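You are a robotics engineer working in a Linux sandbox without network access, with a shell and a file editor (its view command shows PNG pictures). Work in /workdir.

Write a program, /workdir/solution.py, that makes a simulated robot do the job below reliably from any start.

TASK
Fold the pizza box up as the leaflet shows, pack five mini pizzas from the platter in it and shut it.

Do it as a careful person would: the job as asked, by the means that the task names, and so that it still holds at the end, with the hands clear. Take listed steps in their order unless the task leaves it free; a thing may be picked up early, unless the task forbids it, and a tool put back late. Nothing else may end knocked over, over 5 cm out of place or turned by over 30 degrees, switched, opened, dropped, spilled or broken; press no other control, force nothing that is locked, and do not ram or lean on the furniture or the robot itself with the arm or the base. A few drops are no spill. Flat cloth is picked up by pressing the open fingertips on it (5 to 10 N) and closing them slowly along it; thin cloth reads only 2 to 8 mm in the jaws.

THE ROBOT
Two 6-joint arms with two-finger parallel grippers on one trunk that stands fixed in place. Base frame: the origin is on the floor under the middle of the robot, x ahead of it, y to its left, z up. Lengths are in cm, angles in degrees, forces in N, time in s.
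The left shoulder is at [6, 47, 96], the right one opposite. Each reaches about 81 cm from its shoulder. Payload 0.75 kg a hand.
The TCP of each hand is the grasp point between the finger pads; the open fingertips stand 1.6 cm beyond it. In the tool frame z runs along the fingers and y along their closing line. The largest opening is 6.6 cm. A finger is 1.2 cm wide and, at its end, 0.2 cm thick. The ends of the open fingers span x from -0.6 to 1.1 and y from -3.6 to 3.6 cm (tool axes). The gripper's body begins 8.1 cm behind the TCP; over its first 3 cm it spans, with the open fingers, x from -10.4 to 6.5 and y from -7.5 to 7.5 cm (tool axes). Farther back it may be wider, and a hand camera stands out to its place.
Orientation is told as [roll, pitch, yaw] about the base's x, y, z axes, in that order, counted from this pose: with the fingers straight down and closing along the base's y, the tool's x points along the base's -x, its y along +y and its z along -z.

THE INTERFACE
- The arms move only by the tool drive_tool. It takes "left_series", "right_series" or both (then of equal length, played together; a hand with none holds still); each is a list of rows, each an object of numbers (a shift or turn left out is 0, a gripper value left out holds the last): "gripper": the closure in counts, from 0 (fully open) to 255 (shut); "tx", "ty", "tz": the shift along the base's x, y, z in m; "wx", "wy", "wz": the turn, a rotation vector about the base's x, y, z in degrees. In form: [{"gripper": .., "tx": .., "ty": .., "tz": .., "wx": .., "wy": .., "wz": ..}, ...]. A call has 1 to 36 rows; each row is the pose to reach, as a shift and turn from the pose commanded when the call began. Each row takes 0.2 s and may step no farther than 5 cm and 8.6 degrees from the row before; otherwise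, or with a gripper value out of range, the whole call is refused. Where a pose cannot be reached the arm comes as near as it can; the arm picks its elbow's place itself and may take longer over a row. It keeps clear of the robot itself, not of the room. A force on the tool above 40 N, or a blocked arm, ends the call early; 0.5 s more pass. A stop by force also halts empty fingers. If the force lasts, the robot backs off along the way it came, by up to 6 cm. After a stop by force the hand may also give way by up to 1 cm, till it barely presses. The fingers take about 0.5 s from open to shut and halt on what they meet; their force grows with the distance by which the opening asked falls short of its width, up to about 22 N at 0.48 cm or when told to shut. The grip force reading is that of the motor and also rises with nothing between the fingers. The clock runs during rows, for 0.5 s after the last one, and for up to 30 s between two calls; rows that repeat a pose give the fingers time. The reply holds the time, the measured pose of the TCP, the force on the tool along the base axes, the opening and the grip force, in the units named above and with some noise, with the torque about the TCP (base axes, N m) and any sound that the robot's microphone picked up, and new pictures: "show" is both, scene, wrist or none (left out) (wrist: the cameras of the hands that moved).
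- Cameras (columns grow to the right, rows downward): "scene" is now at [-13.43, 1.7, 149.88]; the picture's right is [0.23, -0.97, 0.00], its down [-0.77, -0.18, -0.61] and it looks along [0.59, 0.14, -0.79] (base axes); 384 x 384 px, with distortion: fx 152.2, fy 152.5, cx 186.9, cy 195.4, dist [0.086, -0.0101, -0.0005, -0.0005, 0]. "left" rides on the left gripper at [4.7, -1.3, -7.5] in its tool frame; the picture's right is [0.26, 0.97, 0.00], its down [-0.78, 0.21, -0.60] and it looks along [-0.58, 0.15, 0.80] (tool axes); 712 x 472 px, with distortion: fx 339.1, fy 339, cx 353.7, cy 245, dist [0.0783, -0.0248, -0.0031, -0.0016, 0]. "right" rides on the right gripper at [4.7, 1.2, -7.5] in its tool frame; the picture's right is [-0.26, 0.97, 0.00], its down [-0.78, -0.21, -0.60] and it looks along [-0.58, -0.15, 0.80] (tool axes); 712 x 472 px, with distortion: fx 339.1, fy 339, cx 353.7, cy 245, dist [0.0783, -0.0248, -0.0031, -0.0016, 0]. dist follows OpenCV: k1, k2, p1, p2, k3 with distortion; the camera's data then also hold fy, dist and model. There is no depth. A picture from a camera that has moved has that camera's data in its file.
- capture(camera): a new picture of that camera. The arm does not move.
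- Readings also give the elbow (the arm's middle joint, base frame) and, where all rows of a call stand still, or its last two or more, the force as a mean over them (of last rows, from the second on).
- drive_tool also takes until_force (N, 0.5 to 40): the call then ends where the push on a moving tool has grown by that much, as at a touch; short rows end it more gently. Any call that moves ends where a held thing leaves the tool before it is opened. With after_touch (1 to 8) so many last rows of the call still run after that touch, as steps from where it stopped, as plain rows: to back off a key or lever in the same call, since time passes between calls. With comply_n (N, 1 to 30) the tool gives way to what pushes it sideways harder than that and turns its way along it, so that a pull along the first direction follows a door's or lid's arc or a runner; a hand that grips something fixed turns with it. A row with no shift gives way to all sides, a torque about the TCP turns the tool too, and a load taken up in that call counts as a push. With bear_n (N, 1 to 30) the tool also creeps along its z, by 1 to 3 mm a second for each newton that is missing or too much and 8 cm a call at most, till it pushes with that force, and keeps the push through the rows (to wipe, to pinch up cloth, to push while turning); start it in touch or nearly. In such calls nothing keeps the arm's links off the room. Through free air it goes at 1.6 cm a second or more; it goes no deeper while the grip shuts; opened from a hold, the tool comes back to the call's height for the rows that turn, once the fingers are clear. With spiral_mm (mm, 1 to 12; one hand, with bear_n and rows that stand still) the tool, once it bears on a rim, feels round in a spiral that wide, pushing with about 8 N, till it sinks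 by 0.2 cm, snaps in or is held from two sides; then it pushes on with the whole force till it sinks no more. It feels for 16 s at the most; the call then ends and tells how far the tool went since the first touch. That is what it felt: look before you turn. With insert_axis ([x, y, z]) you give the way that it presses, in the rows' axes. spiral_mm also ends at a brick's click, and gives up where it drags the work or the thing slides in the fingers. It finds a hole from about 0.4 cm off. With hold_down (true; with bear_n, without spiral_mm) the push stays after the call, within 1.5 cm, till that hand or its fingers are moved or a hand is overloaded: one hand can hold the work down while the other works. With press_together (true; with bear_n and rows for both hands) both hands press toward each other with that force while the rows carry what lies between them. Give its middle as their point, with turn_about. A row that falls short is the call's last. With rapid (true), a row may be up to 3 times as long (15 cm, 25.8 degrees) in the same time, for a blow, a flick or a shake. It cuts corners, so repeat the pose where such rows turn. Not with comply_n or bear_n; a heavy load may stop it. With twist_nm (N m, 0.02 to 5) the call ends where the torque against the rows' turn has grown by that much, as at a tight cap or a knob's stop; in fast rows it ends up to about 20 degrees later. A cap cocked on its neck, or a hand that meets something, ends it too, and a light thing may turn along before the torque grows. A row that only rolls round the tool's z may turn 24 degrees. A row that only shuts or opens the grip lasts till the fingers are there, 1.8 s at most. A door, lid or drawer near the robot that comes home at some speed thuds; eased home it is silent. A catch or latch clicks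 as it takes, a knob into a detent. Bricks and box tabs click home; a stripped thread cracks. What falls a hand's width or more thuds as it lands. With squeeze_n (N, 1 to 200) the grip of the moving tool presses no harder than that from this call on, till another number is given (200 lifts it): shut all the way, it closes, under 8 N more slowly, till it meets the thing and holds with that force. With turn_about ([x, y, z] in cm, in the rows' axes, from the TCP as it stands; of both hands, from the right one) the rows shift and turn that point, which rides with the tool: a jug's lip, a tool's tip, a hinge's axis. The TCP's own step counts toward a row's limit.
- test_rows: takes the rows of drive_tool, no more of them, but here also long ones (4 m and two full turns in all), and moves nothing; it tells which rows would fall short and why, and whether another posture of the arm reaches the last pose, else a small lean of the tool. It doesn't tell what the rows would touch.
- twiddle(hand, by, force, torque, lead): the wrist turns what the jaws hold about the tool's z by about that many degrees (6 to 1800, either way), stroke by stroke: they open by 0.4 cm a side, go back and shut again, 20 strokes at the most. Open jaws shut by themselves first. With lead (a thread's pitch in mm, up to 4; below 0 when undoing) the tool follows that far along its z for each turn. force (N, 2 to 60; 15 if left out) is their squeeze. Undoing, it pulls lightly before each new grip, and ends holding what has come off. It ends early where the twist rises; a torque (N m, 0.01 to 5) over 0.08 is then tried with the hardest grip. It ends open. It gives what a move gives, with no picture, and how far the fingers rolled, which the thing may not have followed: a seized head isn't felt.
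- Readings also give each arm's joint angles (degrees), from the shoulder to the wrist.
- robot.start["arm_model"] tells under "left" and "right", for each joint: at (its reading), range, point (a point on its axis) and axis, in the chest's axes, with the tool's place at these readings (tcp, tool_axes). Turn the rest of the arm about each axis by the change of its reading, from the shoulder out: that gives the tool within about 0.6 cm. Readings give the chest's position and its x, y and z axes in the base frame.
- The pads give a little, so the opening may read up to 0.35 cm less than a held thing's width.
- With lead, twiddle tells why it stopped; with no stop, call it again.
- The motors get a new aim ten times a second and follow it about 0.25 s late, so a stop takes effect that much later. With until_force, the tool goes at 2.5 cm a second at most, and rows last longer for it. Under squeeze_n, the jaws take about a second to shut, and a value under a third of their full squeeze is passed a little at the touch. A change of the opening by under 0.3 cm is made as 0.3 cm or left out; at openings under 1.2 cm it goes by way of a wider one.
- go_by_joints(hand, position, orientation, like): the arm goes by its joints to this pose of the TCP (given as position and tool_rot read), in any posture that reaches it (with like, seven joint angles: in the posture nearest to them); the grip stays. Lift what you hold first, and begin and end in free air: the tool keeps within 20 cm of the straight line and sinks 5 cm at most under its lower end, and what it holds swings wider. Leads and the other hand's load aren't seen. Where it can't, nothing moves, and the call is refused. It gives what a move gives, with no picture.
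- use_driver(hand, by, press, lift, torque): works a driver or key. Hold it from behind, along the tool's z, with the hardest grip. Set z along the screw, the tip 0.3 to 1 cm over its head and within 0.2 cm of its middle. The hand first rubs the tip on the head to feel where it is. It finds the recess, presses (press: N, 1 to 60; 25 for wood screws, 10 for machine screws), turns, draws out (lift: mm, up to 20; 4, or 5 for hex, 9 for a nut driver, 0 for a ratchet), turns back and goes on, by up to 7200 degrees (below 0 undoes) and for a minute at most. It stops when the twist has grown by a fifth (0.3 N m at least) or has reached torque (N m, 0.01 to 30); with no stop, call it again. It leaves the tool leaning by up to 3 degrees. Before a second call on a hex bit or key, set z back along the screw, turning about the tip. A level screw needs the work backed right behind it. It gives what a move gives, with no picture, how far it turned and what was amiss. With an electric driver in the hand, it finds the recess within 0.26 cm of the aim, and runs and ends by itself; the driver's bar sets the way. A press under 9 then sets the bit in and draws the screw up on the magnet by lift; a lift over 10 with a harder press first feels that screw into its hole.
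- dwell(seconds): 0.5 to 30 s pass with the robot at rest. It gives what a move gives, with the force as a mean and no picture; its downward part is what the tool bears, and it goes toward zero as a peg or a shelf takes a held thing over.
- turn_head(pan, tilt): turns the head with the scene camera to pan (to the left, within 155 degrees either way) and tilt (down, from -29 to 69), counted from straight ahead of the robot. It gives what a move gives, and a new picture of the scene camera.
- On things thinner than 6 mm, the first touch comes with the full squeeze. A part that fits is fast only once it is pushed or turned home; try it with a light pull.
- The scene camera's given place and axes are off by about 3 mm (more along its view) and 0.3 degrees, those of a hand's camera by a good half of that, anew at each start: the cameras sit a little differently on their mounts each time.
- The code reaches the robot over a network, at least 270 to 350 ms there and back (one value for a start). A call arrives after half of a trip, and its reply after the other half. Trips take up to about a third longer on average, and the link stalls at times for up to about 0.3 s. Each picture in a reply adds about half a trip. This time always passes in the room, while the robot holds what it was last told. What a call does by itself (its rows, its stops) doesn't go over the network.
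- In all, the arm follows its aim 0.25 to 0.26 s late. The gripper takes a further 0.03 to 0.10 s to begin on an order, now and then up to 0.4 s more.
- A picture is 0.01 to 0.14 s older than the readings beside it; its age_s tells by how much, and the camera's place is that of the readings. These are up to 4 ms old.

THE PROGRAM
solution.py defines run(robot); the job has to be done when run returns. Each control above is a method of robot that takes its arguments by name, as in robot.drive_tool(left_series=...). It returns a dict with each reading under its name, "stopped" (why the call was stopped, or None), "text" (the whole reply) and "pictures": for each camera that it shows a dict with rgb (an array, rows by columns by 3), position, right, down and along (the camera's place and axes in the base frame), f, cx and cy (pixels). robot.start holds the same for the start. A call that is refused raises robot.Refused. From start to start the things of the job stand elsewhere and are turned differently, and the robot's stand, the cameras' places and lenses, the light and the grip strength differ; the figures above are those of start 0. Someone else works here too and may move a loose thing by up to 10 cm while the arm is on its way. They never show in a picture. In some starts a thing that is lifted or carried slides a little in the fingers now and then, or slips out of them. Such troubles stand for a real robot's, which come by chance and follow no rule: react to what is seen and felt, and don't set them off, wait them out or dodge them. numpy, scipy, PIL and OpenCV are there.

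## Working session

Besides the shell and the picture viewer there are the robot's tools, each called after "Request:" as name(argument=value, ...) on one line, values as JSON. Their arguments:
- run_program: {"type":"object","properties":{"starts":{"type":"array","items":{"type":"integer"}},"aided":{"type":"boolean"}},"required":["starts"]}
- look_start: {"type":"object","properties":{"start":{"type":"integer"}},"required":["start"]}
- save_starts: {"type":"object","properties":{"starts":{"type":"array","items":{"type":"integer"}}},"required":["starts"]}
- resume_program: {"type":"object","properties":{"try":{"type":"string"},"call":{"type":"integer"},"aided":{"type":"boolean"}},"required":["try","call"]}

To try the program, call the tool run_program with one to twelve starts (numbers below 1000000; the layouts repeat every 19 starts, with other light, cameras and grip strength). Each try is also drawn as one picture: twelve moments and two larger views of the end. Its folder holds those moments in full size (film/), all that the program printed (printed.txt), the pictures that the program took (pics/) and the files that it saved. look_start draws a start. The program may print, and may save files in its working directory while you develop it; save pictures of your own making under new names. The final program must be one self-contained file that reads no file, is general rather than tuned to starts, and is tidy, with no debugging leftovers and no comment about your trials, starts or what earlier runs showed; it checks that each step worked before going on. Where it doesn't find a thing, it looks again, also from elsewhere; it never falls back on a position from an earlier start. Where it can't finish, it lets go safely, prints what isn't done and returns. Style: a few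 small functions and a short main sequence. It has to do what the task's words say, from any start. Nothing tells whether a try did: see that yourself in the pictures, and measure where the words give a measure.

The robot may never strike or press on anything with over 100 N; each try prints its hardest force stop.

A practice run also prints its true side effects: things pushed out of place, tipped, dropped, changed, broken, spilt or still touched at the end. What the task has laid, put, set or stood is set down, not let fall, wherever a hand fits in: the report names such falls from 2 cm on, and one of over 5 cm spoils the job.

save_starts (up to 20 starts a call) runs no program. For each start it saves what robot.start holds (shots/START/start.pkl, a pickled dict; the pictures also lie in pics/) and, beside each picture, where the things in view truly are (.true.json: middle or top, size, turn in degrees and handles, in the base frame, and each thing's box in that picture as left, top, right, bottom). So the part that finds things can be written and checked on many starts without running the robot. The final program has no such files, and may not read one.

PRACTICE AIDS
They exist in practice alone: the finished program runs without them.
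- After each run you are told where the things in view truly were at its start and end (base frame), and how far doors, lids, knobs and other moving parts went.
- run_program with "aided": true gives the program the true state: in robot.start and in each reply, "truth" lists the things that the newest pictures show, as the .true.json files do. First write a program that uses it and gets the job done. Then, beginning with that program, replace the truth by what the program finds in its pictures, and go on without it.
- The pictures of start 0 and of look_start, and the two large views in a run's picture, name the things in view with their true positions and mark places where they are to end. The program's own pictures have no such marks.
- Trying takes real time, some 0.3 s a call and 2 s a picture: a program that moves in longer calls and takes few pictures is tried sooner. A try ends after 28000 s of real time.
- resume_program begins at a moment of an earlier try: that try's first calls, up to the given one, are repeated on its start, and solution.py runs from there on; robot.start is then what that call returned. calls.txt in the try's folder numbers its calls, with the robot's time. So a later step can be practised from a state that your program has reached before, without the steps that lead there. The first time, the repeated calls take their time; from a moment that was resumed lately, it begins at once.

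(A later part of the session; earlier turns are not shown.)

```bash
cd /workdir; ls; wc -l src/*; cat dev/mk.sh
```

```text
dev
pics
runs
shots
solution.py
src
start0
tmp
  280 src/a_arm.py
  351 src/b_see.py
  323 src/c_moves.py
  289 src/d_bench.py
  261 src/e_job.py
 1504 total
#!/bin/bash
# dev/mk.sh [UNTIL-step|-] [run call step]   |  dev/mk.sh plain
cd /workdir
cat src/[a-e]_*.py > solution.py
[ "$1" = plain ] && exit
U=None; [ -n "$1" ] && [ "$1" != - ] && U="'$1'"
R=None; [ -n "$2" ] && R="('$(ls -d /workdir/runs/$2* | tail -1)', $3, '$4')"
{ echo; cat dev/logrobot.py; echo "LIMIT, UNTIL, RESUME = ${LIMIT:-4500}, $U, $R"; cat dev/harness.py; [ -n "$EXTRA" ] && cat $EXTRA; } >> solution.py
python3 -c "import solution" && echo built
```

```bash
cd /workdir; cat src/c_moves.py
```

```text
# ---------------------------------------------------------------- movements
# A pose is (TCP, tool axes, gap of the jaws, push of the fingertips), in the box's own axes.
# A movement is a list of stages. The hand flies to its first pose and then goes in straight lines.

SKIN = CARD / 2
WALL = 5.1
ROLL_AT = 5.0
PAD_GIVE = 0.008
ACROSS, FORWARD = flat((1, 0)), flat((0, -1))
BETWEEN_TIPS = np.array([0.3, 0, TIP])
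FLAPS = {'side-': ((-9.65, 5), FORWARD, 4.8), 'side+': ((9.65, 7), FORWARD, 4.8), 'front': ((0, -10.16), ACROSS, 10.04),
         'inner': ((0, -15.64), ACROSS, 4.56), 'flap': ((0, 34.3), ACROSS, 4.1),
         'wing-': ((-9.2, 26), FORWARD, 3.95), 'wing+': ((9.2, 26), FORWARD, 3.95)}


def stage(*poses, step=1.0, turn=5.0, **options):
    return poses, step, turn, options


def pose(point, axes, spot, gap, push=NO_PUSH):
    """The pose that puts a spot of the tool at a point."""
    return point - axes @ spot, axes, gap, push


def jaws(out, along, rise, lean):
    """Tool axes that close along out, raised by rise, with the fingers leaning toward along; and the side of the outer finger."""
    (c, s), (lean_c, lean_s) = cos_sin(rise), cos_sin(lean)
    closing, fingers = out * c + UP * s, (out * s - UP * c) * lean_c + along * lean_s
    outer = 1 if np.cross(closing, fingers) @ along < 0 else -1
    return np.array([np.cross(outer * closing, fingers), outer * closing, fingers]).T, outer


def lowest(axes, gap, sides=(-1, 1)):
    """The lowest spot of the fingertips."""
    corners = np.array([(x, side * (gap / 2 + y), TIP) for x in (-0.2, 0.8) for y in (0, 0.25) for side in sides])
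    height = corners @ axes[2]
    return corners[height < height.min() + 0.03].mean(0)


def pad(gap, side, lean):
    """The spot at the end of one finger's pad."""
    return BETWEEN_TIPS + [np.clip(lean / 10, -0.5, 0.5), side * gap / 2, 0]


def flap(name):
    """Where a crease is worked, the directions outward and along it, and the length of its flap."""
    crease, along, length = FLAPS[name]
    return flat(crease) + UP * SKIN, flat(PANELS[name][2]), along, length


def wall_axes(out, angle):
    """The directions up a wall that is folded by angle, and away from its outer face."""
    c, s = cos_sin(angle)
    return out * c + UP * s, out * s - UP * c


def folded(name, point, **angles):
    return Box((0, 0, 0), 0, angles).point(name, point)


def spring_back(angle):
    """About where a crease comes to rest after it was folded so far."""
    return 0.56 * (angle - 10)


def pressing(point, axes, force, away=UP * 8):
    """Press on a point with shut fingers; then leave."""
    def at(shift, push=NO_PUSH):
        return pose(point + shift, axes, lowest(axes, 0), 0, push)

    return [stage(at(UP * 6.5), at(UP * 0.7), at(UP * 0), at(UP * 0, -UP * force)),
            stage(at(UP * 0), at(UP * 0.7), at(away), step=2)]


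def dragging(points, axes, force=11):
    """Press open fingertips on the card and slide them, and the card with them, along a row of points."""
    def at(point, lift, push=NO_PUSH):
        return pose(point + UP * (CARD + lift), axes, lowest(axes, OPEN), OPEN, push)

    first, last = points[0], points[-1]
    slide = [at(b, 0, force * (0.6 * unit(b - a) - UP)) for a, b in zip(points, points[1:])]
    return [stage(at(first, 8), at(first, 0.7), at(first, 0), at(first, 0, -UP * force)),
            stage(*slide, *slide[-1:] * 2, step=1.2),
            stage(at(last, 0, -UP * force), at(last, 0), at(last, 0.7), at(last, 8), step=2)]


def shoving(points, axes):
    """Slide shut fingertips over the table along a row of points, pushing the card's edge ahead of them."""
    def at(point, lift, push=NO_PUSH):
        return pose(point + UP * lift, axes, lowest(axes, 0), 0, push)

    first, last = points[0], points[-1]
    slide = [at(b, 0, 6 * (0.7 * unit(b - a) - UP)) for a, b in zip(points, points[1:])]
    return [stage(at(first, 8), at(first, 0.7), at(first, 0), at(first, 0, -UP * 6)),
            stage(*slide, *slide[-1:] * 2, at(last, 0), at(last - unit(last - points[-2]) * 0.7, 0.5), at(last, 8), step=1.2)]


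def nicking(name, lean, squeeze):
    """Break the crease of a flap that lies flat: one fingertip holds the card down, the other pad lifts the edge by friction."""
    crease, out, along, length = flap(name)
    behind = 6.15 - length

    def at(a, press, short=0.0, gap=None, lift=0.0):
        edge = np.array([behind, -SKIN]) + np.dot((length, SKIN), wall_axes(np.array([1, 0, 0]), a))[::2]
        axes, outer = jaws(out, along, heading(edge), lean)
        gap = gap or np.linalg.norm(edge) - 0.1
        point = crease - out * (behind + 0.1) + UP * (SKIN + lift - PAD_GIVE * press)
        return pose(point, axes, lowest(axes, gap, [-outer]), gap - short, -UP * press - out * np.interp(a, [0, 8], [4, 9]) * (short > 0))

    return [stage(*[at(0, 0, 0, OPEN, lift) for lift in (7, 1, 0)], at(0, 7, 0, OPEN), *[at(0, 7)] * 3),
            stage(*[at(0, press) for press in (13, 19, 24)], *[at(a, 24, 1.3) for a in (0, 0, 0, 1.5, 3, 4.5)], squeeze_n=10),
            stage(*[at(a, 24, 1.3) for a in steps(4.5, 40, 2)], squeeze_n=squeeze),
            stage(*[at(40, 6, 0, OPEN)] * 3, at(40, 0, 0, OPEN, 0.5), at(40, 0, 0, OPEN, 6), squeeze_n=200)]


def curl_path(length, angle, top, steepest=36):
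    """One fingertip stays on the card behind a crease while the other pad sweeps the flap up to top.

    Gives how far behind the crease, and the rise of the closing line, the gap and the flap's angle along the way.
    """
    def face(radius, a):
        c, s = cos_sin(a)
        return np.array([behind + radius * c + SKIN * s, radius * s - SKIN * c - SKIN])

    def rise_for(edge, depth):
        return heading(edge) - np.degrees(np.arcsin(min(depth / np.linalg.norm(edge), 1)))

    behind = min(6.15 - length * cos_sin(angle)[0] - SKIN * cos_sin(angle)[1], length + 0.5)
    rise = max(-2.5, rise_for(face(length, angle), max(length - behind * cos_sin(steepest)[1], 0.8)))
    depth, path, radius = face(length, angle) @ cos_sin(rise + 90), [], None
    for a in np.arange(angle, top + 0.5, 4):
        if radius is None:
            rise = max(rise, rise_for(face(length, a), depth))
            if rise > steepest and a - steepest < 58:
                break
            rise = min(rise, steepest)
            gap = face(length, a) @ cos_sin(rise)
            radius = behind * cos_sin(rise)[1] if a - rise > 90 else None
        if radius is not None:
            rise, gap = heading(face(radius, a)), np.linalg.norm(face(radius, a))
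            if face(length, a) @ cos_sin(rise) < 0.3:
                break
        path.append((rise, gap, a))
    return behind, path


def curling(name, angle, top, lean):
    """Fold a flap farther with one hand, which holds the card down as it does so."""
    crease, out, along, length = flap(name)
    behind, path = curl_path(length, max(angle, 0), top)

    def at(rise, gap, lift=0.0, press=0.0, squeeze=0.0):
        axes, outer = jaws(out, along, rise, lean)
        return pose(crease - out * (behind + 0.1) + UP * (SKIN + lift), axes, lowest(axes, gap, [-outer]), gap - squeeze,
                    -UP * press - out * 5 * (squeeze > 0))

    first, (last, gap, end) = path[0][0], path[-1]
    sweep = [at(rise, gap - 0.1, 0, 28, 0.8 if a - rise < 45 else 0.35) for rise, gap, a in path]
    leave = max(last, 22) if end - last > 90 else last
    return [stage(at(first, OPEN, 7), at(first, OPEN, 1), at(first, OPEN), at(first, OPEN, 0, 7), *[at(first, path[0][1] - 0.1, 0, 7)] * 3),
            stage(at(first, path[0][1] - 0.1, 0, 28), *sweep[:1] * 3, squeeze_n=10),
            stage(*sweep[1:], squeeze_n=10 if path[0][2] - first < 45 else 200),
            stage(*[at(r, g, 0, 6) for r, g in np.linspace((last, gap), (leave, OPEN), 5)], at(leave, OPEN, 0.5), at(leave, OPEN, 6), squeeze_n=200)]


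def stroking(name, angle, top, lean, slant=5, preload=6, stiffness=1.0):
    """Get one pad under the raised edge of a wall, and push the wall over to top."""
    crease, out, along, length = flap(name)
    axes, outer = jaws(out, along, -slant, lean)

    def at(point, push=NO_PUSH):
        return pose(point, axes, pad(OPEN, outer, lean), OPEN, push)

    def edge(a):
        return crease + np.dot((length, SKIN), wall_axes(out, a))

    def tip(a):
        depth = np.interp(a, [50, 85], [min(edge(angle)[2] - 0.05, 1.2), 1.2])
        return edge(a) - depth * (UP + out * np.tan(np.radians(slant)) if a < 90 - slant else wall_axes(out, a)[0])

    def pushing(a):
        amounts = np.interp(a, [35, 70], [preload, 0]), stiffness * np.interp(a - angle, [0, 15, 145], [0, 3.5, 10])
        return at(tip(a), -np.dot(amounts, wall_axes(out, a)))

    near = tip(angle) + out * 0.7
    back = [tip(a) + wall_axes(out, a)[1] * 0.3 for a in np.linspace(top, max(spring_back(top) - 11, 60), 5)[1:]]
    return [stage(at(flat(near) + UP * (near[2] + 7)), at(near + UP), at(near), at(tip(angle)), *[pushing(angle)] * 2),
            stage(*map(pushing, (angle + 2, *steps(angle + 2, top, 8), top))),
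            stage(*map(at, back), at(back[-1] + UP * 5), step=1.5)]


def tucking_ear(side, end, wall, angle, top, lean):
    """Swing the ear at one end of a raised side inward with one fingertip; the other finger stays outside the side."""
    up_wall, off_wall = wall_axes(ACROSS * side, wall)
    ahead = -FORWARD * end
    crease = np.array([side * 9.65, end * 9.83, SKIN]) + up_wall * 2.7
    axes, outer = jaws(ACROSS * side, -ahead, 0, lean)

    def at(a, off=0.0, lift=0.0):
        c, s = cos_sin(a)
        off += SKIN + np.interp(a, [0, 60, 90, 140], [0.9, 0.8, 0.5, 0.25])
        point = crease + (ahead * c - off_wall * s) * 3.9 + (ahead * s + off_wall * c) * off
        gap = np.clip((crease - point) @ off_wall + 0.7, 0, OPEN)
        return pose(point + UP * lift, axes, pad(gap, -outer, 0), gap)

    rest = top / 2 - 5
    return [stage(at(angle, 1, 5), at(angle, 1)),
            stage(at(angle), *map(at, steps(angle, top, 10)), at(top), at(top)),
            stage(*[at(a, 0.3) for a in steps(top, rest, 20)], at(rest, 0.5, 5), step=1.5)]


def clamping(side, lean):
    """Grip a side, pause while its ear springs forward, and hold it a little past upright; then let it go."""
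    def at(out, height, gap, wall=88, press=0):
        return pose([side * (9.65 + out), 4, height], jaws(ACROSS * side, FORWARD, wall - 90, lean)[0], BETWEEN_TIPS, gap, -UP * press)

    return [stage(at(0.8, 8, 5), at(0.8, 1.3, 5), at(0.4, 1.3, 3), at(0.1, 1.3, 1.5), *[at(0.05, 1.3, 0)] * 6,
                  *[at(0, 1.3, 0, 90)] * 3, at(-0.05, 1.3, 0, 92.5, 6)),
            stage(at(0, 1.3, 0, 90), at(0, 1.3, 2), *[at(0.75, 1.3, 5)] * 2, at(0.75, 8.3, 5), step=1.5)]


def rolling(wall, roll, lean):
    """Stand the front wall up and fold its inner part level over the ears; then crease the narrow top hard, and go on down."""
    def over(wall, roll, slant, lever=3.56, force=5.0, off=None, shift=NO_PUSH):
        off, top = np.interp(roll, [0, 100], [0.3, 0]) if off is None else off, min(max(roll / 2, roll - 12), 96)
        point = folded('inner', [ROLL_AT, -15.64 - lever, -SKIN - off], front=wall, top=top, inner=roll - top)
        axes, outer = jaws(FORWARD, ACROSS, -slant, lean)
        clear = np.interp(roll, [82, 84], [0.25, 0]) - (point - flap('front')[0]) @ wall_axes(FORWARD, wall)[1]
        gap = np.clip(clear / cos_sin(wall + slant)[1], np.interp(wall, [50, 80], [0, 4.4]) if roll < 83 else 0, OPEN)
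        return pose(point + shift, axes, pad(gap, -outer, lean), gap, -wall_axes(FORWARD, wall + roll)[1] * force)

    wall, behind = (max(wall - 20, 25), FORWARD * 3.5) if roll < 45 else (wall, UP * 1.5)
    inward = [over(90, 84, 27, lever) for lever in steps(3.56, 1.6, 0.35)]
    outward = [over(90, *way) for way in np.linspace((108, 25, 1.6, 9), (130, 15, 3.5, 5), 7)]
    return [stage(*[over(wall, roll, 27, 2.8, 0, 0.5, shift) for shift in (behind + UP * 5, behind, NO_PUSH)],
                  *[over(a, roll, 27, 3.56, 2, 0.4) for a in np.linspace(wall, 88, 4)[1:]]),
            stage(*[over(88, a, 27) for a in (25, 40, 55, 70) if a > roll], over(88, max(roll, 82), 27), step=0.6),
            stage(*inward, *[over(90, a, 26, 1.6, 10) for a in (*steps(84, 108, 4), 108, 108)], *outward, step=0.6)]


def seating(lean):
    """Pinch the front's two walls together, which drags the tabs over the base; then ease the grip and draw the walls down.

    Too hard a grip binds the inner wall on the ears and too light a one leaves the tabs beside their slots, so there are several tries.
    """
    def astride(height, slant=0, span=1, gap=0, press=0):
        axes, outer = jaws(FORWARD, ACROSS, -slant, lean)
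        point = [ROLL_AT, -10.2 + (5 - height) * np.tan(np.radians(min(slant, 0))), height]
        return pose(point, axes, pad(span, outer, lean), gap, -UP * press)

    stages = []
    for height, grip in ((2.6, 12), (2.3, 9), (3.0, 15), (2.3, 7)):
        pinch = (1.7, 5, 3, 3), (1.6, -12, 3.2, 3.2), (1.6, -12, 3, 0), (1.9, -6, 2.2, 0), (height,)
        push = np.linspace((height, 0), (height, 18), 12), np.linspace((height, 18), (height - 0.4, 18), 20)
        stages += [stage(*[astride(*p) for p in pinch for _ in range(4)], step=0.4, turn=3, squeeze_n=200),
                   stage(*[astride(height)] * 3, squeeze_n=grip),
                   stage(*[astride(h, press=force) for h, force in np.vstack(push)])]
    return stages + [stage(astride(2.2), *[astride(2.2, 0, 1.6, 3)] * 3, astride(8, 0, 1.6, 3), squeeze_n=200)]


def raising_lid(angle, lean, top=85):
    """Take the lid by its near wing, bring it upright to break the crease of the back wall, and ease it back."""
    def at(a, gap, shift=NO_PUSH):
        axes, _ = jaws(-ACROSS, FORWARD, 0, lean - np.interp(a, [20, 85], [0, 28]))
        return pose(folded('lid', [-9.15, 27, 2.2], back=a) + shift, axes, [0.3, 0, 1.0], gap)

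    rest = top / 2 - 5
    return [stage(at(angle, 3.5, UP * 6), at(angle, 3.5)),
            stage(*[at(angle, 0)] * 5, squeeze_n=10),
            stage(*[at(a, 0) for a in (*steps(angle, top, 7), top, top, *steps(top, rest, 9))], step=1.5),
            stage(*[at(rest, 3)] * 3, at(rest, 3, FORWARD * 5 + UP * 6), step=1.5, squeeze_n=200)]


def swinging_lid(back, lid, azimuth):
    """Push the lid up from behind with shut fingers and over to 130, then to 158 degrees; then leave."""
    axes = pointing(azimuth, 40)

    def at(a, behind=0.0, lift=0.0):
        wall = min(a - lid, 86)
        point = folded('lid', [0, np.interp(a, [60, 120], [32.8, 31]), -0.2], back=wall, lid=a - wall)
        return pose(point + [0, behind, lift], axes, [np.interp(a, [100, 140], [-0.2, 0.8]), 0, TIP], 0)

    start = back + lid
    return [stage(at(start, 5, 4), at(start, 4, -1.5), at(start, 0.5, -1), *map(at, steps(start, 130, 5)), step=1.5),
            stage(*map(at, steps(130, 158, 5)), step=1.5),
            stage(at(158, 3, 3), step=1.5)]


def backing(azimuth):
    """Set shut fingers behind the back wall, so that the box cannot slide; then leave."""
    def at(v, height):
        return pose([0, v, height], pointing(azimuth, 8), [-0.25, 0, TIP], 0)

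    return [stage(at(15, 10), at(12, 3.6), at(10.3, 3.6)), stage(at(13, 4), at(14, 12), step=1.5)]


def tucking_flap(start, angle, lean):
    """Take the half shut lid over by its flap; then bend the flap in behind the front wall and down."""
    axes, outer = jaws(-FORWARD, ACROSS, 40, lean)

    def at(lid, a, force=0, off=0.0, shift=NO_PUSH):
        point = folded('flap', [0, 36.8, -SKIN - off], back=88, lid=lid - 88, flap=a)
        return pose(point + shift, axes, pad(5.5, -outer, lean), 5.5, -FORWARD * force)

    way = (160, 75, 1), (161, 88, 2), (162, 100, 3), (166, 102, 3), (170, 102, 3), (173, 100, 3), (173, 75, 0)
    return [stage(at(start, angle, 0, 0.5, FORWARD * 3 - 6 * axes[:, 2]), at(start, angle, 0, 0.5, -3 * axes[:, 2]), at(start, angle, 0, 0.5), at(start, angle), at(158, angle + 10)),
            stage(*[at(*w) for w in way for _ in range(3)], step=0.3, turn=2),
            stage(at(173, 75, 0, 0, FORWARD * 3 + UP * 5), step=1.5)]


def moving_pizza(source, grip, target, release):
    """Take a pizza by its rim, carry it just over the wall and set it down."""
    def at(middle, axes, gap, height=None):
        return pose(middle if height is None else flat(middle) + UP * height, axes, [0.3, 0, 1.35], gap)

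    high = WALL + 2
    return [stage(at(source, grip, OPEN, source[2] + 5), *[at(source, grip, OPEN)] * 2, step=1.2),
            stage(*[at(source, grip, 0)] * 6, squeeze_n=4.5),
            stage(at(source, grip, 0, high), at(target, release, 0, high), step=2),
            stage(at(target, release, 0, target[2] + 1), *[at(target, release, 0)] * 2, step=1.5),
            stage(*[at(target, release, 6)] * 3, at(target, release, 6, high + 2), step=1.5, squeeze_n=200)]
```

```bash
cd /workdir; cat src/e_job.py
```

```text
# ---------------------------------------------------------------- the job

SIDES = {'-': -1, '+': 1}
SPOTS = [(3.9, 4.8), (-3.9, 4.8), (0, 0.1), (3.9, -4.6), (-3.9, -4.6)]
PIZZAS, PIZZA_HEIGHT, PLATTER_HEIGHT = 5, 1.55, 1.2
ROLLED = {'front': 90, 'top': 80, 'inner': 99, 'side-': 90, 'side+': 90, 'front ear-': 90, 'front ear+': 90}
SPRUNG = {'front': (52, 20, 80), 'top': (57, 10, 80), 'side-': (74, 60, 92), 'side+': (74, 60, 92), 'inner': (40, 0, 70),
          'front ear-': (74, 50, 100), 'front ear+': (74, 50, 100)}


def leans(best):
    return best + np.array([0, 8, -8, 16, -16, 24, 32])


def middle_of(bench, name):
    return bench.box.point(name, flat(OUTLINES[NAMES.index(name)].mean(0)))


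def nick(bench, arm, name, *also):
    """Leave a flat flap standing a little off the table; also names a crease that may share the bend."""
    def once(attempt):
        bench.begin(arm, (nicking(name, lean, (20, 15, 24)[attempt % 3]) for lean in (0, 4, -4, 10, -10)))
        bench.go_on(arm, 3)
        held = arm.width > arm.gap + 0.4
        bench.expect({name: (12, 7, 25) if held else (0, -3, 20), **{other: (3 * held, -2, 10) for other in also}})
        bench.look(arm, flap(name)[0])

    bench.insist('lift the edge of the ' + name, lambda: bench.box.angles[name] >= 6.5, once, 9)


def curl(bench, arm, name, least, top, lean):
    """Curl a flap, again and again, till it rests at least so far up."""
    def once(_):
        angle = bench.box.angles[name]
        rest = spring_back(curl_path(FLAPS[name][2], angle, top)[1][-1][2])
        bench.expect({name: (rest, angle - 6, rest + 20)})
        bench.do(arm, (curling(name, angle, top, lean) for lean in leans(lean)))
        bench.look(arm, flap(name)[0])

    nick(bench, arm, name)
    bench.insist('fold the ' + name, lambda: bench.box.angles[name] >= least, once, 4 + least // 20)


def raise_sides(bench):
    def push_over(name, lean, attempt):
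        angle = bench.box.angles[name]
        bench.hold(bench.right, -7, 24, 38)
        bench.expect({name: (73, angle - 4, 95)})
        bench.do(bench.left, (stroking(name, angle, 153 + 3 * attempt, lean) for lean in leans(lean)))
        bench.box = bench.box.but(angles={ear + name[-1]: -7 for ear in ('front ear', 'back ear')})
        bench.look(bench.left, flap(name)[0])

    nick(bench, bench.right, 'inner', 'top')
    bench.park(bench.right)
    for name in ('side-', 'side+'):
        nick(bench, bench.left, name)
    for name, lean in (('side-', 20), ('side+', 25)):
        bench.insist('raise the ' + name, lambda: bench.box.angles[name] >= 66, lambda attempt: push_over(name, lean, attempt))


def tuck_ears(bench):
    def tuck(arm, holder, name, end, top, lean):
        angle, wall, side = bench.box.angles[name], bench.box.angles['side' + name[-1]], SIDES[name[-1]]
        bench.hold(*holder)
        bench.expect({name: (spring_back(top), angle - 6, 110)})
        bench.do(arm, (tucking_ear(side, end, wall, angle, top, lean) for lean in leans(lean)))
        bench.look(arm, (side * 7, end * 7, 2), 16, 12)

    for name, lean in (('back ear+', 20), ('back ear-', 10)):
        bench.insist('tuck the ' + name, lambda: bench.box.angles[name] >= 86,
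                     lambda _: tuck(bench.left, (bench.right, -7, 20, 38), name, 1, 178, lean))
    bench.park(bench.left, bench.right)
    for name, lean in (('front ear-', 15), ('front ear+', 30)):
        bench.insist('tuck the ' + name, lambda: bench.box.angles[name] >= 62,
                     lambda attempt: tuck(bench.right, (bench.left, 6, 18, 37), name, -1, 145 + 8 * attempt, lean))


def raise_front(bench):
    def push_over(_):
        bench.hold(bench.left, 6, 18, 37)
        edge = bench.box.point('inner', [0, -20.2, 0]) - flap('front')[0]
        bench.expect({'front': (50, bench.box.angles['front'] - 4, 70), 'top': (8, 0, 20)})
        bench.do(bench.right, (stroking('front', heading([-edge[1], edge[2]]), 115, lean, 20, 6, 0.5) for lean in leans(0)))
        bench.look(bench.right, (0, -12, 2), 20, 0)

    bench.insist('raise the front wall', lambda: bench.box.angles['front'] >= 40, push_over, 6)


def roll_front(bench):
    """Roll the inner wall over the front ears. The left hand holds first one side upright, then the other, so that their ears get caught."""
    def clamp(side):
        bench.begin(bench.left, (clamping(side, lean) for lean in leans(25)))
        bench.go_on(bench.left)

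    def roll(_):
        angles, bench.rig.heard = bench.box.angles, ''
        bench.expect(SPRUNG)
        clamp(1)
        bench.begin(bench.right, (rolling(angles['front'], angles['top'] + angles['inner'], lean) + seating(lean) for lean in range(0, 30, 4)))
        bench.go_on(bench.right, 2)
        clamp(-1)
        bench.go_on(bench.right, 3)
        if not 0.6 < bench.right.width < 1.2:
            raise Trouble('the two walls are not together')
        bench.finish(bench.left)
        ridge = np.array([-7, bench.box.local(bench.right.pose(bench.right.q)[0])[1] + 0.5, WALL + 0.2])
        bench.begin(bench.left, (pressing(ridge, jaws(ACROSS, FORWARD, 38, lean)[0], 25, UP * 4 - FORWARD * 12) for lean in (5, 10, 15)))
        bench.go_on(bench.left)
        bench.go_until(bench.right, lambda: 'click' in bench.rig.heard)
        bench.park(bench.left)
        rolled = {name: (angle, angle - 2, angle + 2) for name, angle in ROLLED.items()}
        bench.expect(*[rolled] + [SPRUNG] * ('click' not in bench.rig.heard))
        bench.look(bench.right, (0, -6, 2), 18, 12)

    bench.park(*bench.rig.arms)
    bench.move_box(free_place(bench.overview(), bench.box, PACK_X, 12, 0), 1.5, 8)
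    bench.insist('roll the front wall', lambda: bench.box.angles['front'] > 82 and bench.box.angles['inner'] > 80, roll)
    bench.park(bench.right)


def raise_lid(bench):
    """Fold the lid's wings and flap while it still lies flat, and bring it up. The flap is left springy: that will hold the lid shut."""
    def lift(_):
        bench.hold(bench.right, -4, 15, 25)
        angle = bench.box.angles['back']
        bench.expect({'back': (21, angle - 4, 50)})
        bench.do(bench.left, (raising_lid(angle, lean) for lean in leans(0)))
        bench.look(bench.left, (0, 20, 4), 24)

    curl(bench, bench.left, 'wing+', 88, 178, -15)
    curl(bench, bench.left, 'flap', 45, 105, 5)
    curl(bench, bench.left, 'wing-', 88, 178, 5)
    bench.insist('raise the lid', lambda: bench.box.angles['back'] >= 12, lift)
    bench.park(*bench.rig.arms)


def pizzas_in_box(bench):
    view = bench.look(bench.right, (0, 0, 0), 20, 10)
    found = [bench.box.local(p) for p in find_pizzas(view, bench.box.world([0, 0, CARD + PIZZA_HEIGHT]), 14)]
    return [p for p in found if np.abs(p[:2]).max() < 8.5]


def free_spot(packed):
    """The next place in the box with room for a pizza and the fingers."""
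    def room(spot):
        return min([0.3] + [np.linalg.norm(p[:2] - spot - [du, 0]) - need for p in packed for du, need in ((0, 5.4), (-3.1, 3), (3.1, 3))])

    others = [(u, v) for v in np.linspace(5.2, -4.8, 21) for u in np.linspace(4.4, -4.4, 23)]
    return np.array([*max(SPOTS + others, key=room), CARD + PIZZA_HEIGHT / 2])


def next_pizza(bench):
    """The rough place, in the box's axes, of the nearest pizza that is not yet packed."""
    middle = np.array([42, -18, bench.box.place[2] + PLATTER_HEIGHT + PIZZA_HEIGHT])
    for attempt in range(5):
        if attempt == 1:
            bench.park(bench.right)
        view = bench.overview(attempt) if attempt < 3 else bench.view(bench.right, np.array([0, -20.0 * (attempt - 2), 0]), 30, 5)
        found = [p for p in map(bench.box.local, find_pizzas(view, middle, 36)) if np.abs(p[:2]).max() > 11]
        if found:
            return min(found, key=np.linalg.norm) - UP * PIZZA_HEIGHT / 2
    raise Trouble('no more pizzas to be seen')


def close_sight(bench, source, movements):
    """Hover over a pizza and see where its middle truly is: on the platter, or lower down on the table."""
    arm = bench.right
    bench.begin(arm, movements)
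    hover, bench.todo[arm] = bench.todo[arm][0][0][:1], []
    picture = bench.rig.play(arm, hover, show='wrist')['pictures'][arm.name]
    view, rough = View(picture, *arm.camera(picture, arm.q)), bench.box.world(source)
    for place in sorted(find_pizzas(view, rough + UP * PIZZA_HEIGHT / 2, 12), key=lambda p: np.linalg.norm(p - rough))[:1]:
        ring = place[:2] + 3.6 * np.array([[cos_sin(a) for a in range(0, 360, 10)]])
        tan, _, clear = view.from_above(view.layers, bench.box.place[2] + PLATTER_HEIGHT, ring)[0].T
        top = bench.box.place[2] + PIZZA_HEIGHT + PLATTER_HEIGHT * (np.median(tan[clear > 0.5]) > view.grey + 0.06)
        place = view.eye + (place - view.eye) * (top - view.eye[2]) / (place[2] - view.eye[2])
        exact = sauce_centre(view, place)
        return bench.box.local(place if exact is None else exact) - UP * PIZZA_HEIGHT / 2, exact is not None
    return next_pizza(bench), False


def pack_one(bench, target):
    def movements():
        for tilt in (10, 15, 20, 25, 30, 35):
            yield moving_pizza(source, pointing(bench.azimuth(arm, source) + 20, tilt), target, pointing(82, tilt))

    arm, source = bench.right, next_pizza(bench)
    for _ in range(5):
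        aimed, (source, exact) = source, close_sight(bench, source, movements())
        if exact and np.linalg.norm(source - aimed) < 1.5:
            break
    else:
        raise Trouble('no clear sight of a pizza')
    bench.begin(arm, movements())
    for count in (2, 1):
        bench.go_on(arm, count)
        if arm.width < 3.5:
            print('The pizza is not in the fingers.')
            return bench.let_go()
    bench.finish(arm)


def pack(bench):
    def one_more(_):
        packed[:] = pizzas_in_box(bench)
        if len(packed) < PIZZAS:
            pack_one(bench, free_spot(packed))

    packed = []
    bench.move_box(bench.home, 1.5, 14)
    bench.insist('pack all the pizzas', lambda: len(packed) >= PIZZAS, one_more, 14, False)


def shut(bench):
    left, right = bench.rig.arms

    def lid_guess(back, lid):
        return {'back': (back, back - 8, back + 8), 'lid': (lid, lid - 12, lid + 12)}

    def once(_):
        angles = bench.box.angles
        bench.begin(right, (pressing(np.array([0, -9.9, WALL]), pointing(85 - more, 42), 10, FORWARD * 10 + UP * 4) for more in (0, 10, 20)))
        bench.go_on(right)
        bench.expect(lid_guess(88, 70), lid_guess(50, 40), lid_guess(21, 0))
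        bench.begin(left, (swinging_lid(angles['back'], angles['lid'], azimuth) for azimuth in (-75, -65, -55)))
        bench.go_on(left)
        bench.finish(right)
        bench.go_on(left)
        bench.look(right, (0, -10, 4), 16, 40)
        angles = bench.box.angles
        bench.expect(lid_guess(88, 92), lid_guess(54, 57), lid_guess(70, 70))
        bench.begin(right, (tucking_flap(angles['back'] + angles['lid'], angles['flap'], lean) for lean in leans(3)))
        bench.go_on(right)
        bench.begin(left, (backing(azimuth) for azimuth in (-80, -65)))
        bench.go_on(left)
        bench.do(right, (pressing(np.array([0, -7, WALL]), pointing(70, tilt), 5) for tilt in (30, 36)))
        bench.park(left)
        bench.box = bench.box.but(angles={'flap': 86})
        bench.look(right, (0, -6, 4), 20, 35)
        if not is_shut():
            bench.box = bench.box.but(angles={'flap': 55})

    def is_shut():
        return bench.box.angles['back'] + bench.box.angles['lid'] > 174

    bench.insist('shut the lid', is_shut, once, 4, False)


STEPS = lay_out, raise_sides, tuck_ears, raise_front, roll_front, raise_lid, pack, shut


def run(robot):
    bench, left_to_do = Bench(robot), list(STEPS)
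    try:
        while left_to_do:
            left_to_do[0](bench)
            del left_to_do[0]
        bench.park(*bench.rig.arms)
    except (Trouble, robot.Refused) as trouble:
        print('Stopped: %s. Not done: %s.' % (trouble, ', '.join(step.__name__.replace('_', ' ') for step in left_to_do) or 'clearing the hands'))
        bench.let_go()
```

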